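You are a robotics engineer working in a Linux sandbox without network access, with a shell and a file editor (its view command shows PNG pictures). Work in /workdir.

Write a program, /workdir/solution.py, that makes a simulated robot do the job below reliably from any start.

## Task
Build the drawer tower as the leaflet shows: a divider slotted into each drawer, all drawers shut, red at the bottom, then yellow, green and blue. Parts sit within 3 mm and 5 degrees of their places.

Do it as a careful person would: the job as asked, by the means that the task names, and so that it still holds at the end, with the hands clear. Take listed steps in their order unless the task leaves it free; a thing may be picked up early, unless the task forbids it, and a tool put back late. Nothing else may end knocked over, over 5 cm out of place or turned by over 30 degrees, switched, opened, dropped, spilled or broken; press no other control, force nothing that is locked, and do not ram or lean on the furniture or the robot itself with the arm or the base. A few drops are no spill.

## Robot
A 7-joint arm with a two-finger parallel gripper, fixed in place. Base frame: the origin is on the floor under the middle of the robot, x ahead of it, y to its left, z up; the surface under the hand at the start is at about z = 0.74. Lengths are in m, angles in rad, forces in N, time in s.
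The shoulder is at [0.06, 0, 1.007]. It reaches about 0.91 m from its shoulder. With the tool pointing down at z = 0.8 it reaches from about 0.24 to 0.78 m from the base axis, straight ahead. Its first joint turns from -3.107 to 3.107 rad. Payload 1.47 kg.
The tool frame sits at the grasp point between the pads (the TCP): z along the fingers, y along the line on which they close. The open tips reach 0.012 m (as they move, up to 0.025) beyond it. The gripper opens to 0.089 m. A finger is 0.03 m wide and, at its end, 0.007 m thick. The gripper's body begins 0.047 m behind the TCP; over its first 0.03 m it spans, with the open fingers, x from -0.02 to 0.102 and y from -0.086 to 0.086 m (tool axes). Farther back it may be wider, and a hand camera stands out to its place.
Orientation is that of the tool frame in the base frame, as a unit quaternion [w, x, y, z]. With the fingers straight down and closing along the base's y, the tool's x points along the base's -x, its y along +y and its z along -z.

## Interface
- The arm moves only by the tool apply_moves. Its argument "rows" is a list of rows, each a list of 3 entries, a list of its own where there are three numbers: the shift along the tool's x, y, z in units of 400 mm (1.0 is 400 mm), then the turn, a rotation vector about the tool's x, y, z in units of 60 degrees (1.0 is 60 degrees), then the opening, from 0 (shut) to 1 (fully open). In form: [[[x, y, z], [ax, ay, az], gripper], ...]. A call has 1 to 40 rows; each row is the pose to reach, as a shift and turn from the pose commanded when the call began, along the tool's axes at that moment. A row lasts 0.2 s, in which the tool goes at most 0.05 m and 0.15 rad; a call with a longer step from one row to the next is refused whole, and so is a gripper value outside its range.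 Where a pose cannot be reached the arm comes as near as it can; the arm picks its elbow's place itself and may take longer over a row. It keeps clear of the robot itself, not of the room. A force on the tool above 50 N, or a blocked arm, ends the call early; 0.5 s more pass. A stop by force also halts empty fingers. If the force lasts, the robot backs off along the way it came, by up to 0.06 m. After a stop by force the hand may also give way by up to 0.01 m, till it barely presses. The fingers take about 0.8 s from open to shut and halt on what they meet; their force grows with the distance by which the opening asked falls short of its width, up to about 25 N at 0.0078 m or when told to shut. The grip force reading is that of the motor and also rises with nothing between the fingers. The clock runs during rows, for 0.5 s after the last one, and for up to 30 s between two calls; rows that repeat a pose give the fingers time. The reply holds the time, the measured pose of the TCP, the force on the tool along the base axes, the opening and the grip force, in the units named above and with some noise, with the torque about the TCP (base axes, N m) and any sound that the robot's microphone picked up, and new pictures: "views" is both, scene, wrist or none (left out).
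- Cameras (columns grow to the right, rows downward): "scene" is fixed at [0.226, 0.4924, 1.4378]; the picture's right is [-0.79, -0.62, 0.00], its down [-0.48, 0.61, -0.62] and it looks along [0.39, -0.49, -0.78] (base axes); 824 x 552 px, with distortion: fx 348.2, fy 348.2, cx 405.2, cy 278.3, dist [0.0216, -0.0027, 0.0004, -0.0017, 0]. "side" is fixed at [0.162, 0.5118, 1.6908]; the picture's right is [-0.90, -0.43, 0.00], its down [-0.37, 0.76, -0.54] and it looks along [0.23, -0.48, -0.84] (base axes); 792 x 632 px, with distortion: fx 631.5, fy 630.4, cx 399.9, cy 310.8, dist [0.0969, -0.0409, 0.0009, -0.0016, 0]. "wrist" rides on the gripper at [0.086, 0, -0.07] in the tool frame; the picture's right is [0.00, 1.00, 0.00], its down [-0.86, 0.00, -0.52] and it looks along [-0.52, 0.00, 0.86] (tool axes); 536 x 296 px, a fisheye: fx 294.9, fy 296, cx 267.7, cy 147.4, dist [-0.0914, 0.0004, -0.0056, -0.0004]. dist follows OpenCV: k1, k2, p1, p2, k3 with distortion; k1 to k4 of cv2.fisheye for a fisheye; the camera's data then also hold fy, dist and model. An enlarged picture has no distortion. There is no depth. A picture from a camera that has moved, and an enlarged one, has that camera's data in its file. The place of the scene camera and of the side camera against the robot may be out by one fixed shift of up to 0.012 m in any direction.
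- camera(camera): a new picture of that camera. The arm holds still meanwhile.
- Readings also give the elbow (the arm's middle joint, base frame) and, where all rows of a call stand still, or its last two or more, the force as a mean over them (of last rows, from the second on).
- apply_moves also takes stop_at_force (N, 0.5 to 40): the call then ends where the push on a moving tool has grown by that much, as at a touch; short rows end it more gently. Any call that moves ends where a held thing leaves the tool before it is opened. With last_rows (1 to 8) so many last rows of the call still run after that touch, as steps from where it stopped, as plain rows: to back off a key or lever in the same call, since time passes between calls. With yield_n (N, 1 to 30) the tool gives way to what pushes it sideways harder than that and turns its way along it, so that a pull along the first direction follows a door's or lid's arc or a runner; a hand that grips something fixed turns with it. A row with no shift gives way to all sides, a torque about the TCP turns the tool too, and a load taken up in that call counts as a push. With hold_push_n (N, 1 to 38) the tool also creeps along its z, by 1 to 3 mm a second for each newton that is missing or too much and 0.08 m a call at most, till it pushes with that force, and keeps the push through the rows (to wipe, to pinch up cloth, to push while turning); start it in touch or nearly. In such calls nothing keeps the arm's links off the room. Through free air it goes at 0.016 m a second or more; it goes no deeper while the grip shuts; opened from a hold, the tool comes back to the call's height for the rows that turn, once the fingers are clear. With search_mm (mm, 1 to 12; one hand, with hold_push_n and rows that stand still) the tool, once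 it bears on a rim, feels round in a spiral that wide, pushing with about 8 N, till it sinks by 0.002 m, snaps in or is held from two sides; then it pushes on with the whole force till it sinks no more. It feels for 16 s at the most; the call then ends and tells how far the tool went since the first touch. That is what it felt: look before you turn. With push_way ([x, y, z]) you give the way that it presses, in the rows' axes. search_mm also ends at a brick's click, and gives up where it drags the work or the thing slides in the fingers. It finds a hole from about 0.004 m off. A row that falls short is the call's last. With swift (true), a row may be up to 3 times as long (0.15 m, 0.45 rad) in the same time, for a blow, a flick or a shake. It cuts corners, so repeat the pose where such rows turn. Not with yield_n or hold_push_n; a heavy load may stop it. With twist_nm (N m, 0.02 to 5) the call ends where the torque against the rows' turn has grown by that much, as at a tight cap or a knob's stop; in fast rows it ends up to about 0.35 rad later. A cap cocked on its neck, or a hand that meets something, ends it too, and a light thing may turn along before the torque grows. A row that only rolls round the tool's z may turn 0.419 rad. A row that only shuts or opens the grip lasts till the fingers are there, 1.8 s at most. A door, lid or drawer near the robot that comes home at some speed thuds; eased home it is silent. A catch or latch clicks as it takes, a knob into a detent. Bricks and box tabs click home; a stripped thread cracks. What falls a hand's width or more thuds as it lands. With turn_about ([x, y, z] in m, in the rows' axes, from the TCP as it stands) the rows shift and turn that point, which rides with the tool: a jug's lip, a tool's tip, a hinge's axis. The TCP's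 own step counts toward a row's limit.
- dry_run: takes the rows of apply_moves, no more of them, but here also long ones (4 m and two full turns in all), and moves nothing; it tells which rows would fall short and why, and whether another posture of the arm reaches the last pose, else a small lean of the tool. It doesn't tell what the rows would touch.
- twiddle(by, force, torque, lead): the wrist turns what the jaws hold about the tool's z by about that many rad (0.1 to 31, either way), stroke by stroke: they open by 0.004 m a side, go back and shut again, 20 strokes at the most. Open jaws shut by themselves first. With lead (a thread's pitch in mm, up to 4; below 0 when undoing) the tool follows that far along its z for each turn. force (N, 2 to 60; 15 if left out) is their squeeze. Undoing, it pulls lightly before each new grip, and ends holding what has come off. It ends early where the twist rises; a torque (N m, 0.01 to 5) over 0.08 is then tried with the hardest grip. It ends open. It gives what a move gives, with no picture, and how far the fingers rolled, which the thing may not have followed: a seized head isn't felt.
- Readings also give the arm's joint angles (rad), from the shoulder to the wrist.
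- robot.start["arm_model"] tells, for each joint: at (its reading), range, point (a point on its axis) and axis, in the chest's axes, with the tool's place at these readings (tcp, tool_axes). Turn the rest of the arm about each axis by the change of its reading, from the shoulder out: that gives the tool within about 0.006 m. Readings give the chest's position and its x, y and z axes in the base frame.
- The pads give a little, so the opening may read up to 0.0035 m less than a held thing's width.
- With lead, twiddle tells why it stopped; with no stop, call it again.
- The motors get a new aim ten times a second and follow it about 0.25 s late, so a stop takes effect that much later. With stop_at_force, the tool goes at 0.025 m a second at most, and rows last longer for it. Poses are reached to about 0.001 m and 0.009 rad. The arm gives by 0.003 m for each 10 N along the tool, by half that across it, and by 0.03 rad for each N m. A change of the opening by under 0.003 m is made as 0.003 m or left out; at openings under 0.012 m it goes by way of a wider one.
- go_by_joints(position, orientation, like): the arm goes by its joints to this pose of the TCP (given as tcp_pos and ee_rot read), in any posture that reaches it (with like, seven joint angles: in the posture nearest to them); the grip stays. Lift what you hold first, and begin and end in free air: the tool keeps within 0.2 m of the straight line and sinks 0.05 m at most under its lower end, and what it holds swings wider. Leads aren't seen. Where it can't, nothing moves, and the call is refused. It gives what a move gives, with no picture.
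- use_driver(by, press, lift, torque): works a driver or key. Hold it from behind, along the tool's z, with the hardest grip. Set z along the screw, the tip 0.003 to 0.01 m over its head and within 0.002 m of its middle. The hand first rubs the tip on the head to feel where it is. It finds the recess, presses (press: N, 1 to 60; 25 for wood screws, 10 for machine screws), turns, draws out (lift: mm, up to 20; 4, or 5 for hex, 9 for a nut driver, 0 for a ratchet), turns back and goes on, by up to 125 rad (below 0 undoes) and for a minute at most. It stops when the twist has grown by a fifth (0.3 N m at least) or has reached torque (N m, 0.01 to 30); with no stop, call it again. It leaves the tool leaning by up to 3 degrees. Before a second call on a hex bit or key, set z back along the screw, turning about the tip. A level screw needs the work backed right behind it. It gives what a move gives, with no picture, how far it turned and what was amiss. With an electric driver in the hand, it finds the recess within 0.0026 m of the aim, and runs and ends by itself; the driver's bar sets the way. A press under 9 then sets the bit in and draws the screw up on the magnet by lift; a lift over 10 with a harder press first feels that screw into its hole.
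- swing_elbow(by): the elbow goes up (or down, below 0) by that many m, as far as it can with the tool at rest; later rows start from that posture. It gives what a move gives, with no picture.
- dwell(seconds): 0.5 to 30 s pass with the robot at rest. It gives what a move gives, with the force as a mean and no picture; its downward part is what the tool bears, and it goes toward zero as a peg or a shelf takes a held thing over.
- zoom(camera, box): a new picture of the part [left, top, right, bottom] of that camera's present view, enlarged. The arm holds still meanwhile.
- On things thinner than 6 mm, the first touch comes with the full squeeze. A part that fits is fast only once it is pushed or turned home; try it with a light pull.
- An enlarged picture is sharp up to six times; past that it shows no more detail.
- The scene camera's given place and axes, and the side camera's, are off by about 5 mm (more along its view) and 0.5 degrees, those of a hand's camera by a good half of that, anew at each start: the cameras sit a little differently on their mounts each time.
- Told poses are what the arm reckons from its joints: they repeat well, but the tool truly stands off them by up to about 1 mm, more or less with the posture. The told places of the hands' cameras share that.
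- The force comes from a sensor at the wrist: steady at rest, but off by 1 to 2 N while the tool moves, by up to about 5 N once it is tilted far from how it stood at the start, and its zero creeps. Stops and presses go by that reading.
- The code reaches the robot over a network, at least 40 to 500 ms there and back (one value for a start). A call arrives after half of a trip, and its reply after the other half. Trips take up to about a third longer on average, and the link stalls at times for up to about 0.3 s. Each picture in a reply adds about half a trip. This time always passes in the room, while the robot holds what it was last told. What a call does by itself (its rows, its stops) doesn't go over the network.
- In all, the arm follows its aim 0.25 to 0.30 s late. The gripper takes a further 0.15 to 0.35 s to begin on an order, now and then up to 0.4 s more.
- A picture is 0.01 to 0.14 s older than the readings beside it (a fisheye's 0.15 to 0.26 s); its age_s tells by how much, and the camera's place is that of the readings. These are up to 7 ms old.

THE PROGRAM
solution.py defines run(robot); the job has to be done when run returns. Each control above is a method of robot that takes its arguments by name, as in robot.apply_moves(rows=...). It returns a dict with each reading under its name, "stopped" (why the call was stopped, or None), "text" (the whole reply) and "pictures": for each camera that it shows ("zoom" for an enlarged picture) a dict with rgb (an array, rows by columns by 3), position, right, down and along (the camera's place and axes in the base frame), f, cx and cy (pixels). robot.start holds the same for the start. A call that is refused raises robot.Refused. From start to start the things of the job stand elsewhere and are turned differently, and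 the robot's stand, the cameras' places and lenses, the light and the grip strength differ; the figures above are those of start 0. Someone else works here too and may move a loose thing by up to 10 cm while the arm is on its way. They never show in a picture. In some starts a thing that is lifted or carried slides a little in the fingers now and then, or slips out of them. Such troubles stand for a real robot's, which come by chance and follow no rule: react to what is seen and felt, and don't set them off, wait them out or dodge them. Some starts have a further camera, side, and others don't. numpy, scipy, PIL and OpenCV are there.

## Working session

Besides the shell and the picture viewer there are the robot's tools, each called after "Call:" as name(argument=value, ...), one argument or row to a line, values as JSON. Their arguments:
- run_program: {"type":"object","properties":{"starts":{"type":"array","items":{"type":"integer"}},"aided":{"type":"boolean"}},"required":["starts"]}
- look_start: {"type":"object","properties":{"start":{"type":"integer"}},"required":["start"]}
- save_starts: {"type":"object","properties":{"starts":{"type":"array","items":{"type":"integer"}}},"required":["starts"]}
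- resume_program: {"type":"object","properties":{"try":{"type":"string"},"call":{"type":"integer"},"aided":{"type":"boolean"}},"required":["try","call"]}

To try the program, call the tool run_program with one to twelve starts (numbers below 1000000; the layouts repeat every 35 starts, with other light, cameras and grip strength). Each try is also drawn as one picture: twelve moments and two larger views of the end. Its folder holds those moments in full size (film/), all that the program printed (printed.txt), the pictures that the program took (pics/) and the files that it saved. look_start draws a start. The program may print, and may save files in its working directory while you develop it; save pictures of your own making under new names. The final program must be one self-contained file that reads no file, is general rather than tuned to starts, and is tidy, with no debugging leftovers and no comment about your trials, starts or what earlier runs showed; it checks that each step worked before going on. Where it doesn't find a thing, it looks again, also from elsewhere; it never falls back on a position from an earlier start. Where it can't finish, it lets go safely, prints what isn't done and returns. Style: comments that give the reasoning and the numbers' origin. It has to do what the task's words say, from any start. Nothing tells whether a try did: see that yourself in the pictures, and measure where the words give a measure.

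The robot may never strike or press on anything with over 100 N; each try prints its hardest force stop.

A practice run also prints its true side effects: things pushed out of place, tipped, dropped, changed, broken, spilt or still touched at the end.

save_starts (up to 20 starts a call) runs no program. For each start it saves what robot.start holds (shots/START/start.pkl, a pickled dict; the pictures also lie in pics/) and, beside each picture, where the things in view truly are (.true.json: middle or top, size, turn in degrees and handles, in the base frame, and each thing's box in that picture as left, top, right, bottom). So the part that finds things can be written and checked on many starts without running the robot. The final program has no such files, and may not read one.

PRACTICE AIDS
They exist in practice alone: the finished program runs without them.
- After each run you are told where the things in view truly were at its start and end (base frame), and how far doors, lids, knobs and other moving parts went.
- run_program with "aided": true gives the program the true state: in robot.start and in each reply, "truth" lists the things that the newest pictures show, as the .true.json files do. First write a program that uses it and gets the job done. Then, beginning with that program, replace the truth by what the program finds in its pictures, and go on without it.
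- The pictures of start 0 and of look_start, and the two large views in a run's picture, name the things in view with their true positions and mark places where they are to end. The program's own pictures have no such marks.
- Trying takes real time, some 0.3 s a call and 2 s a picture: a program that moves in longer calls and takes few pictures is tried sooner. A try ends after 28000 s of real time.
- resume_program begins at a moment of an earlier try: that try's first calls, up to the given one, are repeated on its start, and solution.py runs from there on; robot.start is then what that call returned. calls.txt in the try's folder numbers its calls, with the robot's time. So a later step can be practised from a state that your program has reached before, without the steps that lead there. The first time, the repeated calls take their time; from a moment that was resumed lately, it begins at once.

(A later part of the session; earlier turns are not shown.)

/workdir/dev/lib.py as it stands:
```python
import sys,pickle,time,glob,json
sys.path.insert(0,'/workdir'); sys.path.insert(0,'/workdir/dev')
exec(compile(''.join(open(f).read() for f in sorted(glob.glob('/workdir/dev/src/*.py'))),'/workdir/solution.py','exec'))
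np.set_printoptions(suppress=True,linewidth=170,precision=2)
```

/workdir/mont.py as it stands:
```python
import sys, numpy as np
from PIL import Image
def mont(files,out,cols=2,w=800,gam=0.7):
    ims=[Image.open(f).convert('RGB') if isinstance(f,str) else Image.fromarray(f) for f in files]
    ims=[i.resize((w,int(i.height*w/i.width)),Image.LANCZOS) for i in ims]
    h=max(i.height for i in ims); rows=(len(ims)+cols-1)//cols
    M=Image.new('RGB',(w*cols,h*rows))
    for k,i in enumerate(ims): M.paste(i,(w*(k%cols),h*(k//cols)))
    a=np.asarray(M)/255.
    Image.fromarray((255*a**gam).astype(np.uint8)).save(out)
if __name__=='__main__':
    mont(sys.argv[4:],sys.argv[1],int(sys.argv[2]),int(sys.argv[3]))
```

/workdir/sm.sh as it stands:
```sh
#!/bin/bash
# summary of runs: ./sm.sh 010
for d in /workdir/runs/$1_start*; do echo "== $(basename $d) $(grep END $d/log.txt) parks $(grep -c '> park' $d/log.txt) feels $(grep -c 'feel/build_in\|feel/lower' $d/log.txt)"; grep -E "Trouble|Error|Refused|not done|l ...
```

Call:
run_program(
  starts=[1,3,5,6,7,9],
)

```text
start 1: the program ran to its end; ended at 244 s after 130 calls; force stops 0; side effects: none; picture: runs/010_start1/film.png
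truly, at the start (base frame, m): weighted foot plate middle [0.451, 0.024, 0.749], turned -36.0 degrees; tier frame middle [0.349, 0.185, 0.763], turned -78.0 degrees; red stacking drawer middle [0.544, -0.239, 0.757], turned -89.0 degrees; black divider middle [0.36, -0.384, 0.758], turned -81.0 degrees; tier frame middle [0.528, 0.17, 0.763], turned -95.0 degrees; yellow stacking drawer middle [0.356, -0.124, 0.757], turned -93.0 degrees; black divider middle [0.396, -0.379, 0.758], turned -81.0 degrees; tier frame middle [0.363, 0.361, 0.763], turned 42.0 degrees; green stacking drawer middle [0.549, -0.126, 0.757], turned -90.0 degrees; black divider middle [0.431, -0.373, 0.758], turned -81.0 degrees; tier frame middle [0.546, 0.357, 0.763], turned -7.0 degrees; blue stacking drawer middle [0.36, -0.244, 0.757], turned -91.0 degrees; black divider middle [0.467, -0.367, 0.758], turned -81.0 degrees; tower top cover middle [0.708, -0.265, 0.754], turned -177.0 degrees; drawer tower leaflet middle [0.766, 0.139, 0.873], turned -90.0 degrees; divider block middle [0.414, -0.376, 0.746], turned -81.0 degrees
truly, at the end (base frame, m): weighted foot plate middle [0.451, 0.024, 0.749], turned -36.0 degrees; tier frame middle [0.349, 0.185, 0.763], turned -78.0 degrees; red stacking drawer middle [0.544, -0.239, 0.757], turned -89.0 degrees; black divider middle [0.36, -0.384, 0.758], turned -81.0 degrees; tier frame middle [0.451, 0.024, 0.775], turned 144.0 degrees; yellow stacking drawer middle [0.356, -0.124, 0.757], turned -93.0 degrees; black divider middle [0.396, -0.379, 0.758], turned -81.0 degrees; tier frame middle [0.363, 0.361, 0.763], turned 42.0 degrees; green stacking drawer middle [0.549, -0.126, 0.757], turned -90.0 degrees; black divider middle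 [0.431, -0.373, 0.758], turned -81.0 degrees; tier frame middle [0.546, 0.357, 0.763], turned -7.0 degrees; blue stacking drawer middle [0.36, -0.244, 0.757], turned -91.0 degrees; black divider middle [0.467, -0.367, 0.758], turned -81.0 degrees; tower top cover middle [0.708, -0.265, 0.754], turned -177.0 degrees; drawer tower leaflet middle [0.766, 0.139, 0.873], turned -90.0 degrees

start 3: the program ran to its end; ended at 294 s after 135 calls; force stops 0; side effects: none; picture: runs/010_start3/film.png
truly, at the start (base frame, m): weighted foot plate middle [0.535, 0.025, 0.749], turned -43.0 degrees; tier frame middle [0.338, 0.155, 0.763], turned -132.0 degrees; red stacking drawer middle [0.575, -0.265, 0.757], turned -78.0 degrees; black divider middle [0.331, -0.367, 0.758], turned -100.0 degrees; tier frame middle [0.514, 0.185, 0.763], turned -113.0 degrees; yellow stacking drawer middle [0.35, -0.093, 0.757], turned -51.0 degrees; black divider middle [0.366, -0.374, 0.758], turned -100.0 degrees; tier frame middle [0.354, 0.439, 0.763], turned -150.0 degrees; green stacking drawer middle [0.529, -0.133, 0.757], turned -90.0 degrees; black divider middle [0.401, -0.38, 0.758], turned -100.0 degrees; tier frame middle [0.531, 0.365, 0.763], turned 23.0 degrees; blue stacking drawer middle [0.401, -0.241, 0.757], turned -92.0 degrees; black divider middle [0.437, -0.387, 0.758], turned -100.0 degrees; tower top cover middle [0.676, -0.408, 0.754], turned -14.0 degrees; divider block middle [0.384, -0.377, 0.746], turned -100.0 degrees
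truly, at the end (base frame, m): weighted foot plate middle [0.535, 0.025, 0.749], turned -43.0 degrees; tier frame middle [0.338, 0.155, 0.763], turned -132.0 degrees; red stacking drawer middle [0.575, -0.265, 0.757], turned -78.0 degrees; black divider middle [0.331, -0.367, 0.758], turned -100.0 degrees; tier frame middle [0.535, 0.025, 0.775], turned 137.0 degrees; yellow stacking drawer middle [0.35, -0.093, 0.757], turned -51.0 degrees; black divider middle [0.366, -0.374, 0.758], turned -100.0 degrees; tier frame middle [0.354, 0.439, 0.763], turned -150.0 degrees; green stacking drawer middle [0.529, -0.133, 0.757], turned -90.0 degrees; black divider middle [0.401, -0.38, 0.758], turned -100.0 degrees; tier frame middle [0.531, 0.365, 0.763], turned 23.0 degrees; blue stacking drawer middle [0.401, -0.241, 0.757], turned -92.0 degrees; black divider middle [0.437, -0.387, 0.758], turned -100.0 degrees; tower top cover middle [0.676, -0.408, 0.754], turned -14.0 degrees; drawer tower leaflet middle [0.776, 0.04, 0.873], turned -103.0 degrees

start 5: the program ran to its end; ended at 27 s after 19 calls; force stops 0; side effects: none; picture: runs/010_start5/film.png
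truly, at the start (base frame, m): weighted foot plate middle [0.65, 0.018, 0.749], turned 111.0 degrees; tier frame middle [0.494, 0.025, 0.763], turned -164.0 degrees; red stacking drawer middle [0.818, -0.26, 0.757], turned -135.0 degrees; black divider middle [0.441, -0.357, 0.758], turned -103.0 degrees; tier frame middle [0.666, 0.178, 0.763], turned -146.0 degrees; yellow stacking drawer middle [0.464, -0.112, 0.757], turned -87.0 degrees; black divider middle [0.477, -0.365, 0.758], turned -103.0 degrees; tier frame middle [0.491, 0.303, 0.763], turned 45.0 degrees; green stacking drawer middle [0.645, -0.139, 0.757], turned -89.0 degrees; black divider middle [0.512, -0.373, 0.758], turned -103.0 degrees; tier frame middle [0.642, 0.351, 0.763], turned -1.0 degrees; blue stacking drawer middle [0.443, -0.234, 0.757], turned -96.0 degrees; black divider middle [0.547, -0.382, 0.758], turned -103.0 degrees; tower top cover middle [0.678, -0.439, 0.754], turned 58.0 degrees; divider block middle [0.494, -0.369, 0.746], turned -103.0 degrees
truly, at the end (base frame, m): weighted foot plate middle [0.65, 0.018, 0.749], turned 111.0 degrees; tier frame middle [0.494, 0.025, 0.763], turned -164.0 degrees; red stacking drawer middle [0.818, -0.26, 0.757], turned -135.0 degrees; black divider middle [0.441, -0.357, 0.758], turned -103.0 degrees; tier frame middle [0.666, 0.178, 0.763], turned -146.0 degrees; yellow stacking drawer middle [0.464, -0.112, 0.757], turned -87.0 degrees; black divider middle [0.477, -0.365, 0.758], turned -103.0 degrees; tier frame middle [0.491, 0.303, 0.763], turned 45.0 degrees; green stacking drawer middle [0.645, -0.139, 0.757], turned -89.0 degrees; black divider middle [0.512, -0.373, 0.758], turned -103.0 degrees; tier frame middle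 [0.642, 0.351, 0.763], turned -1.0 degrees; blue stacking drawer middle [0.443, -0.234, 0.757], turned -96.0 degrees; black divider middle [0.547, -0.382, 0.758], turned -103.0 degrees; tower top cover middle [0.678, -0.439, 0.754], turned 58.0 degrees; divider block middle [0.494, -0.369, 0.746], turned -103.0 degrees
~~~~^^^^^^^
  File "solution.py", line 1346, in run
    Job(robot).build()
    ~~~~~~~~~~~~~~~~^^
  File "solution.py", line 1330, in build
    self.first_survey()
    ~~~~~~~~~~~~~~~~~^^
  File "solution.py", line 1389, in w
    r = fn(self, *a, **k)
  File "solution.py", line 1101, in first_survey
    self.leaflet = find_leaflet(views)
                   ~~~~~~~~~~~~^^^^^^^
  File "solution.py", line 564, in find_leaflet
    raise Trouble('the leaflet is not to be seen, so the arm cannot keep clear of it')
<run_path>.Trouble: the leaflet is not to be seen, so the arm cannot keep clear of it

start 6: the program ran to its end; ended at 29 s after 19 calls; force stops 0; side effects: none; picture: runs/010_start6/film.png
truly, at the start (base frame, m): weighted foot plate middle [0.639, -0.017, 0.749], turned 63.0 degrees; tier frame middle [0.471, 0.061, 0.763], turned -104.0 degrees; red stacking drawer middle [0.627, -0.286, 0.757], turned -82.0 degrees; black divider middle [0.426, -0.432, 0.758], turned -73.0 degrees; tier frame middle [0.652, 0.14, 0.763], turned 7.0 degrees; yellow stacking drawer middle [0.461, -0.112, 0.757], turned -102.0 degrees; black divider middle [0.461, -0.422, 0.758], turned -73.0 degrees; tier frame middle [0.475, 0.325, 0.763], turned 96.0 degrees; green stacking drawer middle [0.656, -0.16, 0.757], turned -83.0 degrees; black divider middle [0.495, -0.411, 0.758], turned -73.0 degrees; tier frame middle [0.663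, 0.328, 0.763], turned 155.0 degrees; blue stacking drawer middle [0.45, -0.237, 0.757], turned 90.0 degrees; black divider middle [0.53, -0.401, 0.758], turned -73.0 degrees; tower top cover middle [0.716, -0.444, 0.754], turned 141.0 degrees; divider block middle [0.478, -0.417, 0.746], turned -73.0 degrees
truly, at the end (base frame, m): weighted foot plate middle [0.639, -0.017, 0.749], turned 63.0 degrees; tier frame middle [0.471, 0.061, 0.763], turned -104.0 degrees; red stacking drawer middle [0.627, -0.286, 0.757], turned -82.0 degrees; black divider middle [0.426, -0.432, 0.758], turned -73.0 degrees; tier frame middle [0.652, 0.14, 0.763], turned 7.0 degrees; yellow stacking drawer middle [0.461, -0.112, 0.757], turned -102.0 degrees; black divider middle [0.461, -0.422, 0.758], turned -73.0 degrees; tier frame middle [0.475, 0.325, 0.763], turned 96.0 degrees; green stacking drawer middle [0.656, -0.16, 0.757], turned -83.0 degrees; black divider middle [0.495, -0.411, 0.758], turned -73.0 degrees; tier frame middle [0.663, 0.328, 0.763], turned 155.0 degrees; blue stacking drawer middle [0.45, -0.237, 0.757], turned 90.0 degrees; black divider middle [0.53, -0.401, 0.758], turned -73.0 degrees; tower top cover middle [0.716, -0.444, 0.754], turned 141.0 degrees; divider block middle [0.478, -0.417, 0.746], turned -73.0 degrees
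truly, parts that move: door lever turns from 0 (shut) to 40 (open) degrees: -0 at the start, -0 to -0 on the way, -0 at the end
~~~~^^^^^^^
  File "solution.py", line 1346, in run
    Job(robot).build()
    ~~~~~~~~~~~~~~~~^^
  File "solution.py", line 1330, in build
    self.first_survey()
    ~~~~~~~~~~~~~~~~~^^
  File "solution.py", line 1389, in w
    r = fn(self, *a, **k)
  File "solution.py", line 1101, in first_survey
    self.leaflet = find_leaflet(views)
                   ~~~~~~~~~~~~^^^^^^^
  File "solution.py", line 564, in find_leaflet
    raise Trouble('the leaflet is not to be seen, so the arm cannot keep clear of it')
<run_path>.Trouble: the leaflet is not to be seen, so the arm cannot keep clear of it

start 7: the program ran to its end; ended at 33 s after 19 calls; force stops 0; side effects: none; picture: runs/010_start7/film.png
truly, at the start (base frame, m): weighted foot plate middle [0.535, -0.008, 0.749], turned 80.0 degrees; tier frame middle [0.339, 0.128, 0.763], turned -152.0 degrees; red stacking drawer middle [0.591, -0.309, 0.757], turned -89.0 degrees; black divider middle [0.314, -0.42, 0.758], turned -95.0 degrees; tier frame middle [0.583, 0.143, 0.763], turned -75.0 degrees; yellow stacking drawer middle [0.368, -0.049, 0.757], turned -3.0 degrees; black divider middle [0.35, -0.423, 0.758], turned -95.0 degrees; tier frame middle [0.365, 0.346, 0.763], turned -98.0 degrees; green stacking drawer middle [0.532, -0.162, 0.757], turned -85.0 degrees; black divider middle [0.386, -0.426, 0.758], turned -95.0 degrees; tier frame middle [0.653, 0.307, 0.763], turned -40.0 degrees; blue stacking drawer middle [0.352, -0.278, 0.757], turned -109.0 degrees; black divider middle [0.422, -0.429, 0.758], turned -95.0 degrees; tower top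 cover middle [0.61, -0.47, 0.754], turned -127.0 degrees; divider block middle [0.368, -0.424, 0.746], turned -95.0 degrees
truly, at the end (base frame, m): weighted foot plate middle [0.535, -0.008, 0.749], turned 80.0 degrees; tier frame middle [0.339, 0.128, 0.763], turned -152.0 degrees; red stacking drawer middle [0.591, -0.309, 0.757], turned -89.0 degrees; black divider middle [0.314, -0.42, 0.758], turned -95.0 degrees; tier frame middle [0.583, 0.143, 0.763], turned -75.0 degrees; yellow stacking drawer middle [0.368, -0.049, 0.757], turned -3.0 degrees; black divider middle [0.35, -0.423, 0.758], turned -95.0 degrees; tier frame middle [0.365, 0.346, 0.763], turned -98.0 degrees; green stacking drawer middle [0.532, -0.162, 0.757], turned -85.0 degrees; black divider middle [0.386, -0.426, 0.758], turned -95.0 degrees; tier frame middle [0.653, 0.307, 0.763], turned -40.0 degrees; blue stacking drawer middle [0.352, -0.278, 0.757], turned -109.0 degrees; black divider middle [0.422, -0.429, 0.758], turned -95.0 degrees; tower top cover middle [0.61, -0.47, 0.754], turned -127.0 degrees; divider block middle [0.368, -0.424, 0.746], turned -95.0 degrees
~~~~^^^^^^^
  File "solution.py", line 1346, in run
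    Job(robot).build()
    ~~~~~~~~~~~~~~~~^^
  File "solution.py", line 1330, in build
    self.first_survey()
    ~~~~~~~~~~~~~~~~~^^
  File "solution.py", line 1389, in w
    r = fn(self, *a, **k)
  File "solution.py", line 1101, in first_survey
    self.leaflet = find_leaflet(views)
                   ~~~~~~~~~~~~^^^^^^^
  File "solution.py", line 564, in find_leaflet
    raise Trouble('the leaflet is not to be seen, so the arm cannot keep clear of it')
<run_path>.Trouble: the leaflet is not to be seen, so the arm cannot keep clear of it

start 9: the program ran to its end; ended at 28 s after 19 calls; force stops 0; side effects: none; picture: runs/010_start9/film.png
truly, at the start (base frame, m): weighted foot plate middle [0.708, -0.09, 0.749], turned -74.0 degrees; tier frame middle [0.488, -0.062, 0.763], turned 92.0 degrees; red stacking drawer middle [0.721, -0.357, 0.757], turned -86.0 degrees; black divider middle [0.47, -0.456, 0.758], turned -106.0 degrees; tier frame middle [0.634, 0.095, 0.763], turned 177.0 degrees; yellow stacking drawer middle [0.504, -0.215, 0.757], turned -85.0 degrees; black divider middle [0.505, -0.465, 0.758], turned -106.0 degrees; tier frame middle [0.542, 0.266, 0.763], turned -25.0 degrees; green stacking drawer middle [0.671, -0.22, 0.757], turned -94.0 degrees; black divider middle [0.539, -0.475, 0.758], turned -106.0 degrees; tier frame middle [0.717, 0.247, 0.763], turned -166.0 degrees; blue stacking drawer middle [0.539, -0.337, 0.757], turned -97.0 degrees; black divider middle [0.574, -0.484, 0.758], turned -106.0 degrees; tower top cover middle [0.735, -0.505, 0.754], turned -102.0 degrees
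truly, at the end (base frame, m): weighted foot plate middle [0.708, -0.09, 0.749], turned -74.0 degrees; tier frame middle [0.488, -0.062, 0.763], turned 92.0 degrees; red stacking drawer middle [0.721, -0.357, 0.757], turned -86.0 degrees; black divider middle [0.47, -0.456, 0.758], turned -106.0 degrees; tier frame middle [0.634, 0.095, 0.763], turned 177.0 degrees; yellow stacking drawer middle [0.504, -0.215, 0.757], turned -85.0 degrees; black divider middle [0.505, -0.465, 0.758], turned -106.0 degrees; tier frame middle [0.542, 0.266, 0.763], turned -25.0 degrees; green stacking drawer middle [0.671, -0.22, 0.757], turned -94.0 degrees; black divider middle [0.539, -0.475, 0.758], turned -106.0 degrees; tier frame middle [0.717, 0.247, 0.763], turned -166.0 degrees; blue stacking drawer middle [0.539, -0.337, 0.757], turned -97.0 degrees; black divider middle [0.574, -0.484, 0.758], turned -106.0 degrees; tower top cover middle [0.735, -0.505, 0.754], turned -102.0 degrees; divider block middle [0.522, -0.47, 0.746], turned -106.0 degrees
truly, parts that move: door lever turns from 0 (shut) to 40 (open) degrees: -0 at the start, -0 to -0 on the way, -0 at the end
~~~~^^^^^^^
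  File "solution.py", line 1346, in run
    Job(robot).build()
    ~~~~~~~~~~~~~~~~^^
  File "solution.py", line 1330, in build
    self.first_survey()
    ~~~~~~~~~~~~~~~~~^^
  File "solution.py", line 1389, in w
    r = fn(self, *a, **k)
  File "solution.py", line 1101, in first_survey
    self.leaflet = find_leaflet(views)
                   ~~~~~~~~~~~~^^^^^^^
  File "solution.py", line 564, in find_leaflet
    raise Trouble('the leaflet is not to be seen, so the arm cannot keep clear of it')
<run_path>.Trouble: the leaflet is not to be seen, so the arm cannot keep clear of it
```

```bash
cd /workdir && ./sm.sh 010 160 | grep -v "^  *raise"; grep -A12 "> pick red" runs/010_start1/log.txt | head -24 | cut -c1-200; python3 dev/ov.py 010_start5 1r 2r 3r 6r 5r 7r
```

```text
== 010_start1 END 0 clock 243.5 cpu 44 parks 0 feels 13
PRINT Trouble: the frame does not go into its place
PRINT Trouble: the foot plate is not to be seen
PRINT Trouble: the foot plate is not to be seen
== 010_start3 END 0 clock 293.8 cpu 44 parks 0 feels 13
PRINT Trouble: the frame does not go into its place
PRINT Trouble: the foot plate is not to be seen
PRINT Trouble: the foot plate is not to be seen
== 010_start5 END 0 clock 27.0 cpu 4 parks 0 feels 0
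<run_path>.Trouble: the leaflet is not to be seen, so the arm cannot keep clear of it
== 010_start6 END 0 clock 28.5 cpu 4 parks 0 feels 0
<run_path>.Trouble: the leaflet is not to be seen, so the arm cannot keep clear of it
== 010_start7 END 0 clock 32.6 cpu 4 parks 0 feels 0
<run_path>.Trouble: the leaflet is not to be seen, so the arm cannot keep clear of it
== 010_start9 END 0 clock 28.0 cpu 4 parks 0 feels 0
<run_path>.Trouble: the leaflet is not to be seen, so the arm cannot keep clear of it
```

View /workdir/m1.png

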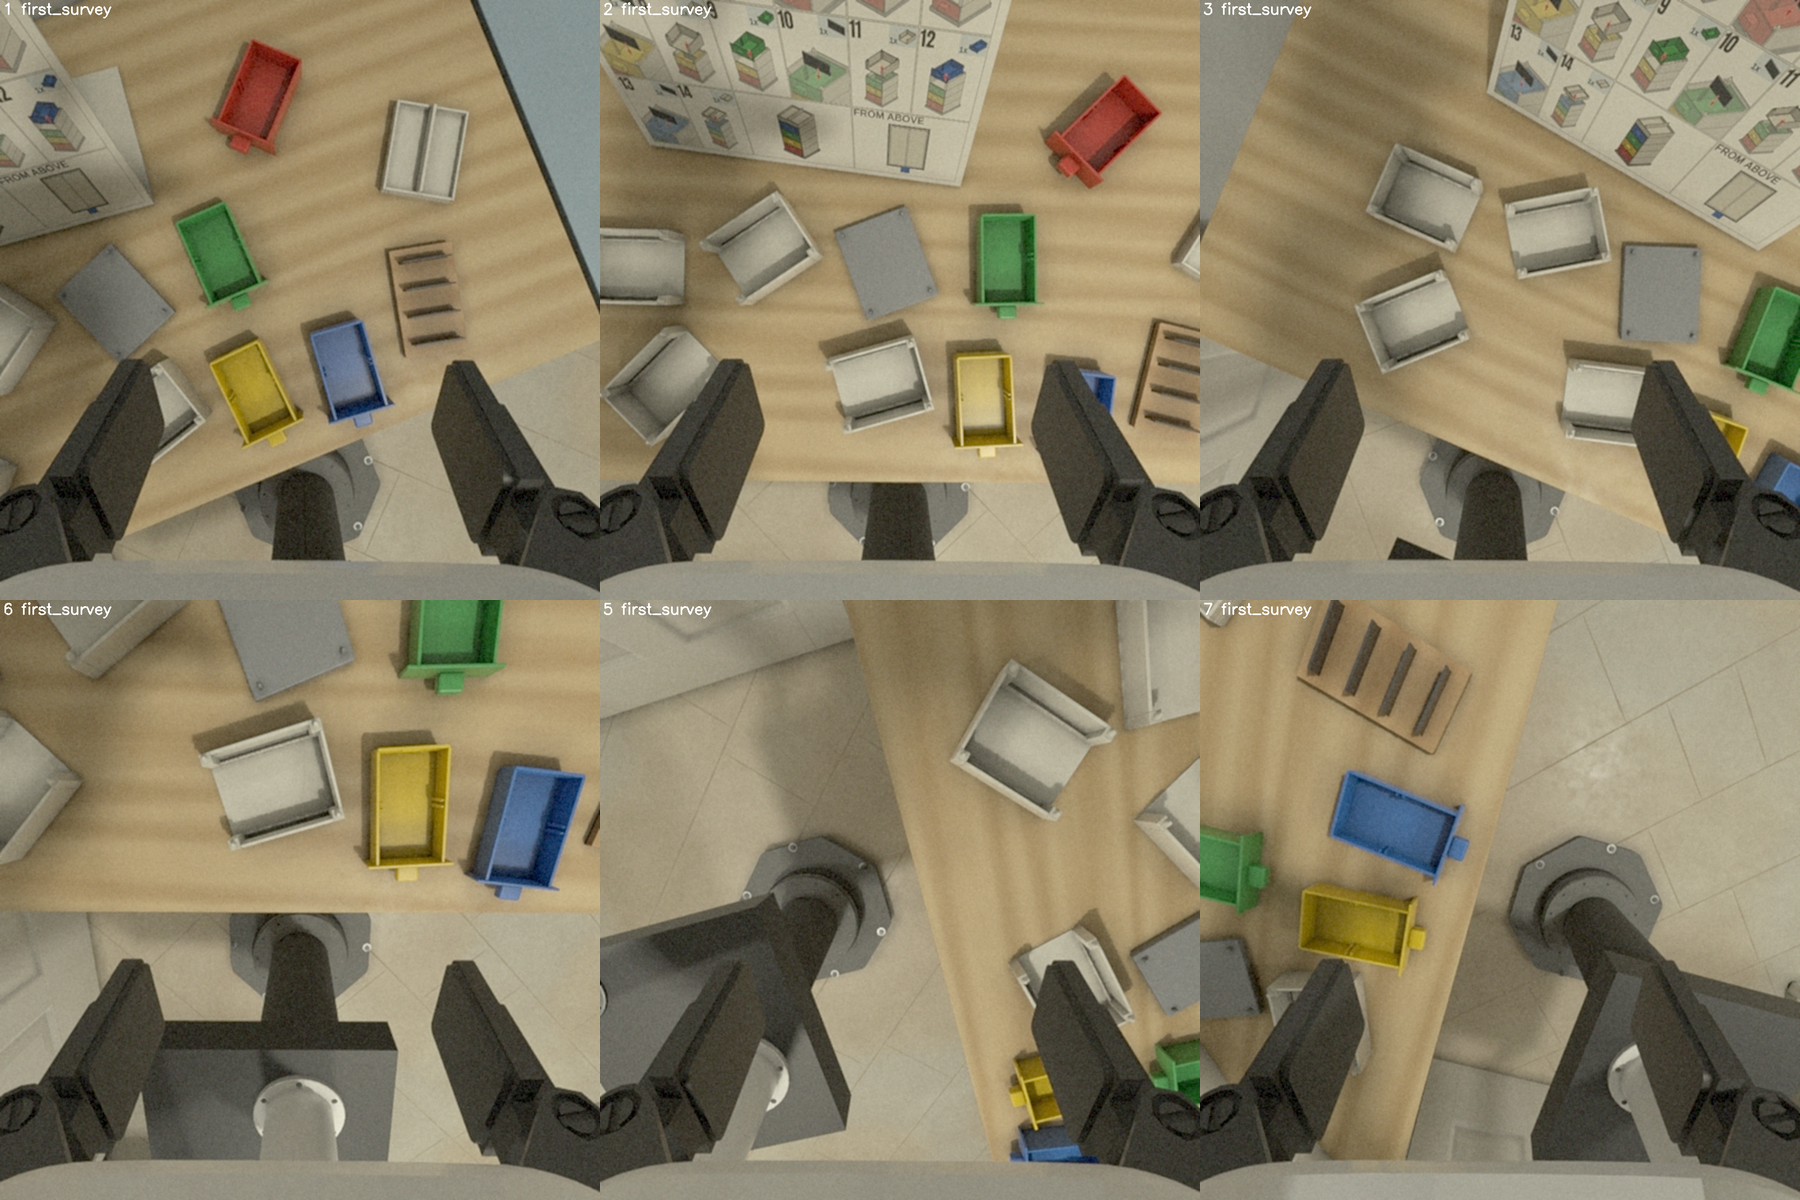

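```bash
cd /workdir && ls && ls dev dev/src runs && wc -l dev/src/*.py && cat build.sh sm.sh && cat dev/src/10_geometry.py
```

```text
__pycache__
build.sh
dev
m1.png
m2.png
m3.png
mont.py
pics
runs
shots
sm.sh
solution.py
start0
tab.py
tab2.py
dev:
M1.pkl
M12.pkl
M13.pkl
M16.pkl
M17.pkl
M19.pkl
M2.pkl
M4.pkl
M5.pkl
M8.pkl
base.py
dims.pkl
dims.py
e1.py
e2.py
e3.py
e4.py
e5.py
hook.py
lib.py
ov.py
src
t_detect.py
t_find.py
t_kin.py
t_leaf.py
t_p2.py
t_plan.py
v1.py

dev/src:
10_geometry.py
20_vision.py
30_arm.py
40_plan.py
50_job.py

runs:
002_start0
003_start0
004_start0
005_start0
006_start0
007_start2
008_start1
008_start12
008_start13
008_start16
008_start17
008_start19
008_start2
008_start4
008_start5
008_start8
009_start0
010_start1
010_start3
010_start5
010_start6
010_start7
010_start9
  232 dev/src/10_geometry.py
  392 dev/src/20_vision.py
  231 dev/src/30_arm.py
  180 dev/src/40_plan.py
  311 dev/src/50_job.py
 1346 total
#!/bin/bash
cd /workdir; if [ "$1" = final ]; then cat dev/src/*.py > solution.py; else cat dev/src/*.py dev/hook.py > solution.py; fi; python3 -m py_compile solution.py && wc -l solution.py
#!/bin/bash
# summary of runs: ./sm.sh 010
for d in /workdir/runs/$1_start*; do echo "== $(basename $d) $(grep END $d/log.txt) parks $(grep -c '> park' $d/log.txt) feels $(grep -c 'feel/build_in\|feel/lower' $d/log.txt)"; grep -E "Trouble|Error|Refused|not done|left the|thud" $d/log.txt | cut -c1-${2:-200}; done
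"""Builds the drawer tower: on the foot plate, four times frame, drawer and divider, then the cover.

Every part is modelled as a few boxes. The hand camera finds the parts by matching the edges of
these models, and measures each part again in the fingers. A small planner picks a grip that the
arm can reach both on the table and at the tower. Parts are lowered by touch and checked by sight.
Lengths are in m, save for the tables of dimensions, which are in mm.
"""
import itertools
from functools import lru_cache

import cv2
import numpy as np
from scipy import fft
from scipy.spatial.transform import Rotation

MM = 1e-3
TABLE = 0.74                     # height of the table top, as given for the job
UP = np.array([0.0, 0.0, 1.0])
inv = np.linalg.inv
norm = np.linalg.norm


class Trouble(Exception):
    """A step did not work; the text says what was seen or felt."""


# ---------------------------------------------------------------- poses (4 x 4 matrices)

def pose(position=(0, 0, 0), turn=(0, 0, 0)):
    """A pose from a position and a rotation vector or matrix."""
    T = np.eye(4)
    T[:3, :3] = turn if np.ndim(turn) == 2 else Rotation.from_rotvec(turn).as_matrix()
    T[:3, 3] = position
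    return T


def flat(x, y, z, yaw):
    return pose((x, y, z), (0, 0, yaw))


def downward(position, yaw, lean=0.0):
    """Fingers down, the camera towards yaw, the tips swung towards the camera's side by lean."""
    return pose(position, (0, 0, yaw)) @ pose(turn=(np.pi, 0, 0)) @ pose(turn=(0, lean, 0))


def raised(T, height):
    return pose((0, 0, height)) @ T


def apply(T, points):
    return points @ T[:3, :3].T + T[:3, 3]


def turn_of(T):
    return Rotation.from_matrix(T[:3, :3]).as_rotvec()


def yaw_of(T):
    return np.arctan2(T[1, 0], T[0, 0])


def tilt_of(T):
    return np.arccos(np.clip(T[2, 2], -1, 1))


def wrap(angle):
    return (angle + np.pi) % (2 * np.pi) - np.pi


def gap(A, B):
    """Distance and angle between two poses."""
    D = inv(A) @ B
    return norm(D[:3, 3]), norm(turn_of(D))


def twist(v):
    """The pose for a small shift v[:3] and turn v[3:]."""
    return pose(v[:3], v[3:])


# ---------------------------------------------------------------- shapes

def mirror_x(box):
    return [box, [-box[1], -box[0], *box[2:]]]


def mirror_y(box):
    return [box, [*box[:2], -box[3], -box[2], *box[4:]]]


def corners(box):
    return [b for half in mirror_x(box) for b in mirror_y(half)]


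class Solid:
    """A union of boxes, each given as x0, x1, y0, y1, z0, z1 in mm."""

    def __init__(self, boxes):
        self.boxes = boxes
        limits = np.array(boxes, float).reshape(-1, 3, 2) * MM
        self.lo, self.hi = limits[:, :, 0], limits[:, :, 1]
        low, high = self.lo.min(0), self.hi.max(0)
        self.middle, self.size = (low + high) / 2, high - low
        self.radius = norm(self.size) / 2
        self.hull = np.array(list(itertools.product(*zip(low, high))))

    def contains(self, points):
        return ((points[:, None] > self.lo) & (points[:, None] < self.hi)).all(2).any(1)

    def distance(self, points):
        """Distance of each point from the solid; below zero inside it."""
        out = np.maximum(self.lo - points[:, None], points[:, None] - self.hi)
        return (norm(np.maximum(out, 0), axis=2) + np.minimum(out.max(2), 0)).min(1)

    def entry(self, eye, rays):
        """How far along each ray the solid begins, in lengths of that ray; inf where it misses."""
        rays = np.where(np.abs(rays) < 1e-9, 1e-9, rays)[:, None]
        a, b = (self.lo - eye) / rays, (self.hi - eye) / rays
        first, last = np.minimum(a, b).max(2), np.maximum(a, b).min(2)
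        return np.where((first < last) & (last > 0), first, np.inf).min(1)

    def skin(self, pitch):
        """Points on the faces of the boxes, at most pitch apart."""
        points = []
        for lo, hi in zip(self.lo, self.hi):
            axes = [np.linspace(a, b, int(np.ceil((b - a) / pitch)) + 1) for a, b in zip(lo, hi)]
            grid = np.stack(np.meshgrid(*axes), -1).reshape(-1, 3)
            points.append(grid[((grid == lo) | (grid == hi)).any(1)])
        return np.vstack(points)


class Shape(Solid):
    """A part's model: its boxes, points along its edges, and the heights of its rims (mm)."""

    def __init__(self, boxes, rims, two_way=False, pitch=3 * MM):
        super().__init__(boxes)
        self.rims = np.array(rims) * MM
        self.two_way = two_way               # looks the same after half a turn
        points, ways = [], []
        for lo, hi in zip(self.lo, self.hi):
            for axis in range(3):
                count = max(3, int((hi[axis] - lo[axis]) / pitch))
                along = lo[axis] + (np.arange(count) + 0.5) / count * (hi[axis] - lo[axis])
                u, v = (axis + 1) % 3, (axis + 2) % 3
                for a, b in itertools.product((lo[u], hi[u]), (lo[v], hi[v])):
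                    line = np.zeros((count, 3))
                    line[:, axis], line[:, u], line[:, v] = along, a, b
                    points.append(line)
                    ways += [axis] * count
        points, ways, unit = np.vstack(points), np.array(ways), np.eye(3)
        # A true edge has matter in one or three of the four quarters round it; a seam has two.
        filled = sum(self.contains(points + 0.2 * MM * (a * unit[(ways + 1) % 3] + b * unit[(ways + 2) % 3]))
                     .astype(int) for a, b in itertools.product((-1, 1), repeat=2))
        keep = filled % 2 == 1
        self.points, self.ways, self.convex = points[keep], unit[ways[keep]], filled[keep] == 1
        self.surface = self.skin(8 * MM)


# The dimensions were measured on enlarged hand-camera pictures of the parts, to about 0.2 mm.
# Each origin is on the underside; the front is towards -y. A drawer's origin is the point that
# lies over the middle of its frame when it is shut.
PLATE = Shape([[-50.7, 50.7, -62.8, 62.8, 0, 11.6]], [11.6], two_way=True)
FRAME = Shape(corners([36.1, 47, 48.2, 59, 0, 40]) + mirror_x([44.2, 47, -48.2, 48.2, 0, 40])
              + [[-36.1, 36.1, 56.2, 59, 0, 40], [-36.1, 36.1, -59, 56.2, 0, 3]], [40])
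DRAWER = Shape(mirror_x([32.4, 35.3, -59, 54.5, 0, 33])
               + [[-32.4, 32.4, 51.7, 54.5, 0, 33], [-32.4, 32.4, -59, 51.7, 0, 2.9],
                  [-43.7, 43.7, -61.7, -59, 0, 35], [-11.7, 11.7, -78.3, -61.7, 10.5, 24.5]]
               + mirror_x([28.8, 32.4, 2.0, 5.1, 2.9, 26]) + mirror_x([28.8, 32.4, -4.1, -1.0, 2.9, 26]),
               [34])
DIVIDER = Shape([[-31.6, 31.6, -1.2, 1.2, 0, 28]], [28], two_way=True, pitch=1 * MM)
COVER = Shape([[-47, 47, -59, 59, 0, 10.5], [-1.95, 1.95, -56, 56, 10.5, 28]]
              + mirror_x([44.3, 47, -59, 59, 10.5, 19]) + mirror_y([-44.3, 44.3, 56.3, 59, 10.5, 19]),
              [19, 28], two_way=True)
BLOCK_SLOTS = (-54, -18, 18, 54)            # y of the slots in the dividers' block
# The leaflet is an A3 sheet, taken as its four ruled rows; its easel is all the room behind it.
LEAFLET = Shape([[-210, 210, 0, 0.5, a + 0.5, b - 0.5] for a, b in ((0, 97), (97, 183), (183, 270), (270, 299))],
                [0, 97, 183, 270, 299], pitch=6 * MM)
EASEL = Solid([[-210, 210, 0, 160, -5, 300]])
LEAFLET_LEAN = pose((0, 0, 5 * MM), (-np.radians(30), 0, 0))


@lru_cache(None)
def block_with(slots):
    """The block with dividers in these slots."""
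    return Shape([[-42, 42, -72, 72, 0, 12.6]] + [[-31.6, 31.6, y - 1.2, y + 1.2, 12.6, 32] for y in slots],
                 [12.6, 32] if slots else [12.6], two_way=set(slots) == {-y for y in slots})


TIP_BY_OPENING = ([0, 12.7, 26.7, 44, 70.8, 88.8], [24.3, 25, 24.6, 23.4, 18, 12.2])
FULL_OPENING = 0.0888


def tip_reach(opening):
    """How far the tips stand out beyond the TCP; measured by touching the table."""
    return np.interp(opening / MM, *TIP_BY_OPENING) * MM


@lru_cache(None)
def hand(opening_mm):
    """The gripper in the tool frame, from its given outline and from pictures of it."""
    y, tip = opening_mm / 2, tip_reach(opening_mm * MM) / MM
    link = 57 + 0.36 * opening_mm
    return Solid(mirror_y([-15, 15, y, y + 7.5, tip - 42, tip])              # pads
                 + mirror_y([-8, 8, y + 7, y + 14.5, tip - 42, tip - 8])     # their backs
                 + mirror_y([-14, 14, y, y + 22, -47, tip - 42])             # knuckles
                 + [[-7, 7, -link, link, -90, tip - 55], [-27, 27, -55, 55, -150, -47]])


# The camera with its bracket, the box opposite it, and the flange.
HAND_FITTINGS = Solid([[66, 103, -22, 22, -92, -52], [30, 80, -10, 10, -118, -80],
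                       [-55, -27, -18, 18, -112, -70], [-40, 40, -40, 40, -200, -120]])


@lru_cache(None)
def hand_points(opening_mm):
    """Points all over the hand, and the room each needs: little for the fingers, known best."""
    gripper = hand(opening_mm)
    fingers = Solid(gripper.boxes[:4]).skin(8 * MM)
    rest = np.vstack([Solid(gripper.boxes[4:]).skin(18 * MM), HAND_FITTINGS.skin(18 * MM)])
    return np.vstack([fingers, rest]), np.r_[np.full(len(fingers), 2 * MM), np.full(len(rest), 8 * MM)]


class Thing:
    """A part or a piece of furniture with its pose, as last seen."""

    def __init__(self, name, shape, T):
        self.name, self.shape, self.T = name, shape, T

    @property
    def middle(self):
        return apply(self.T, self.shape.middle)
```

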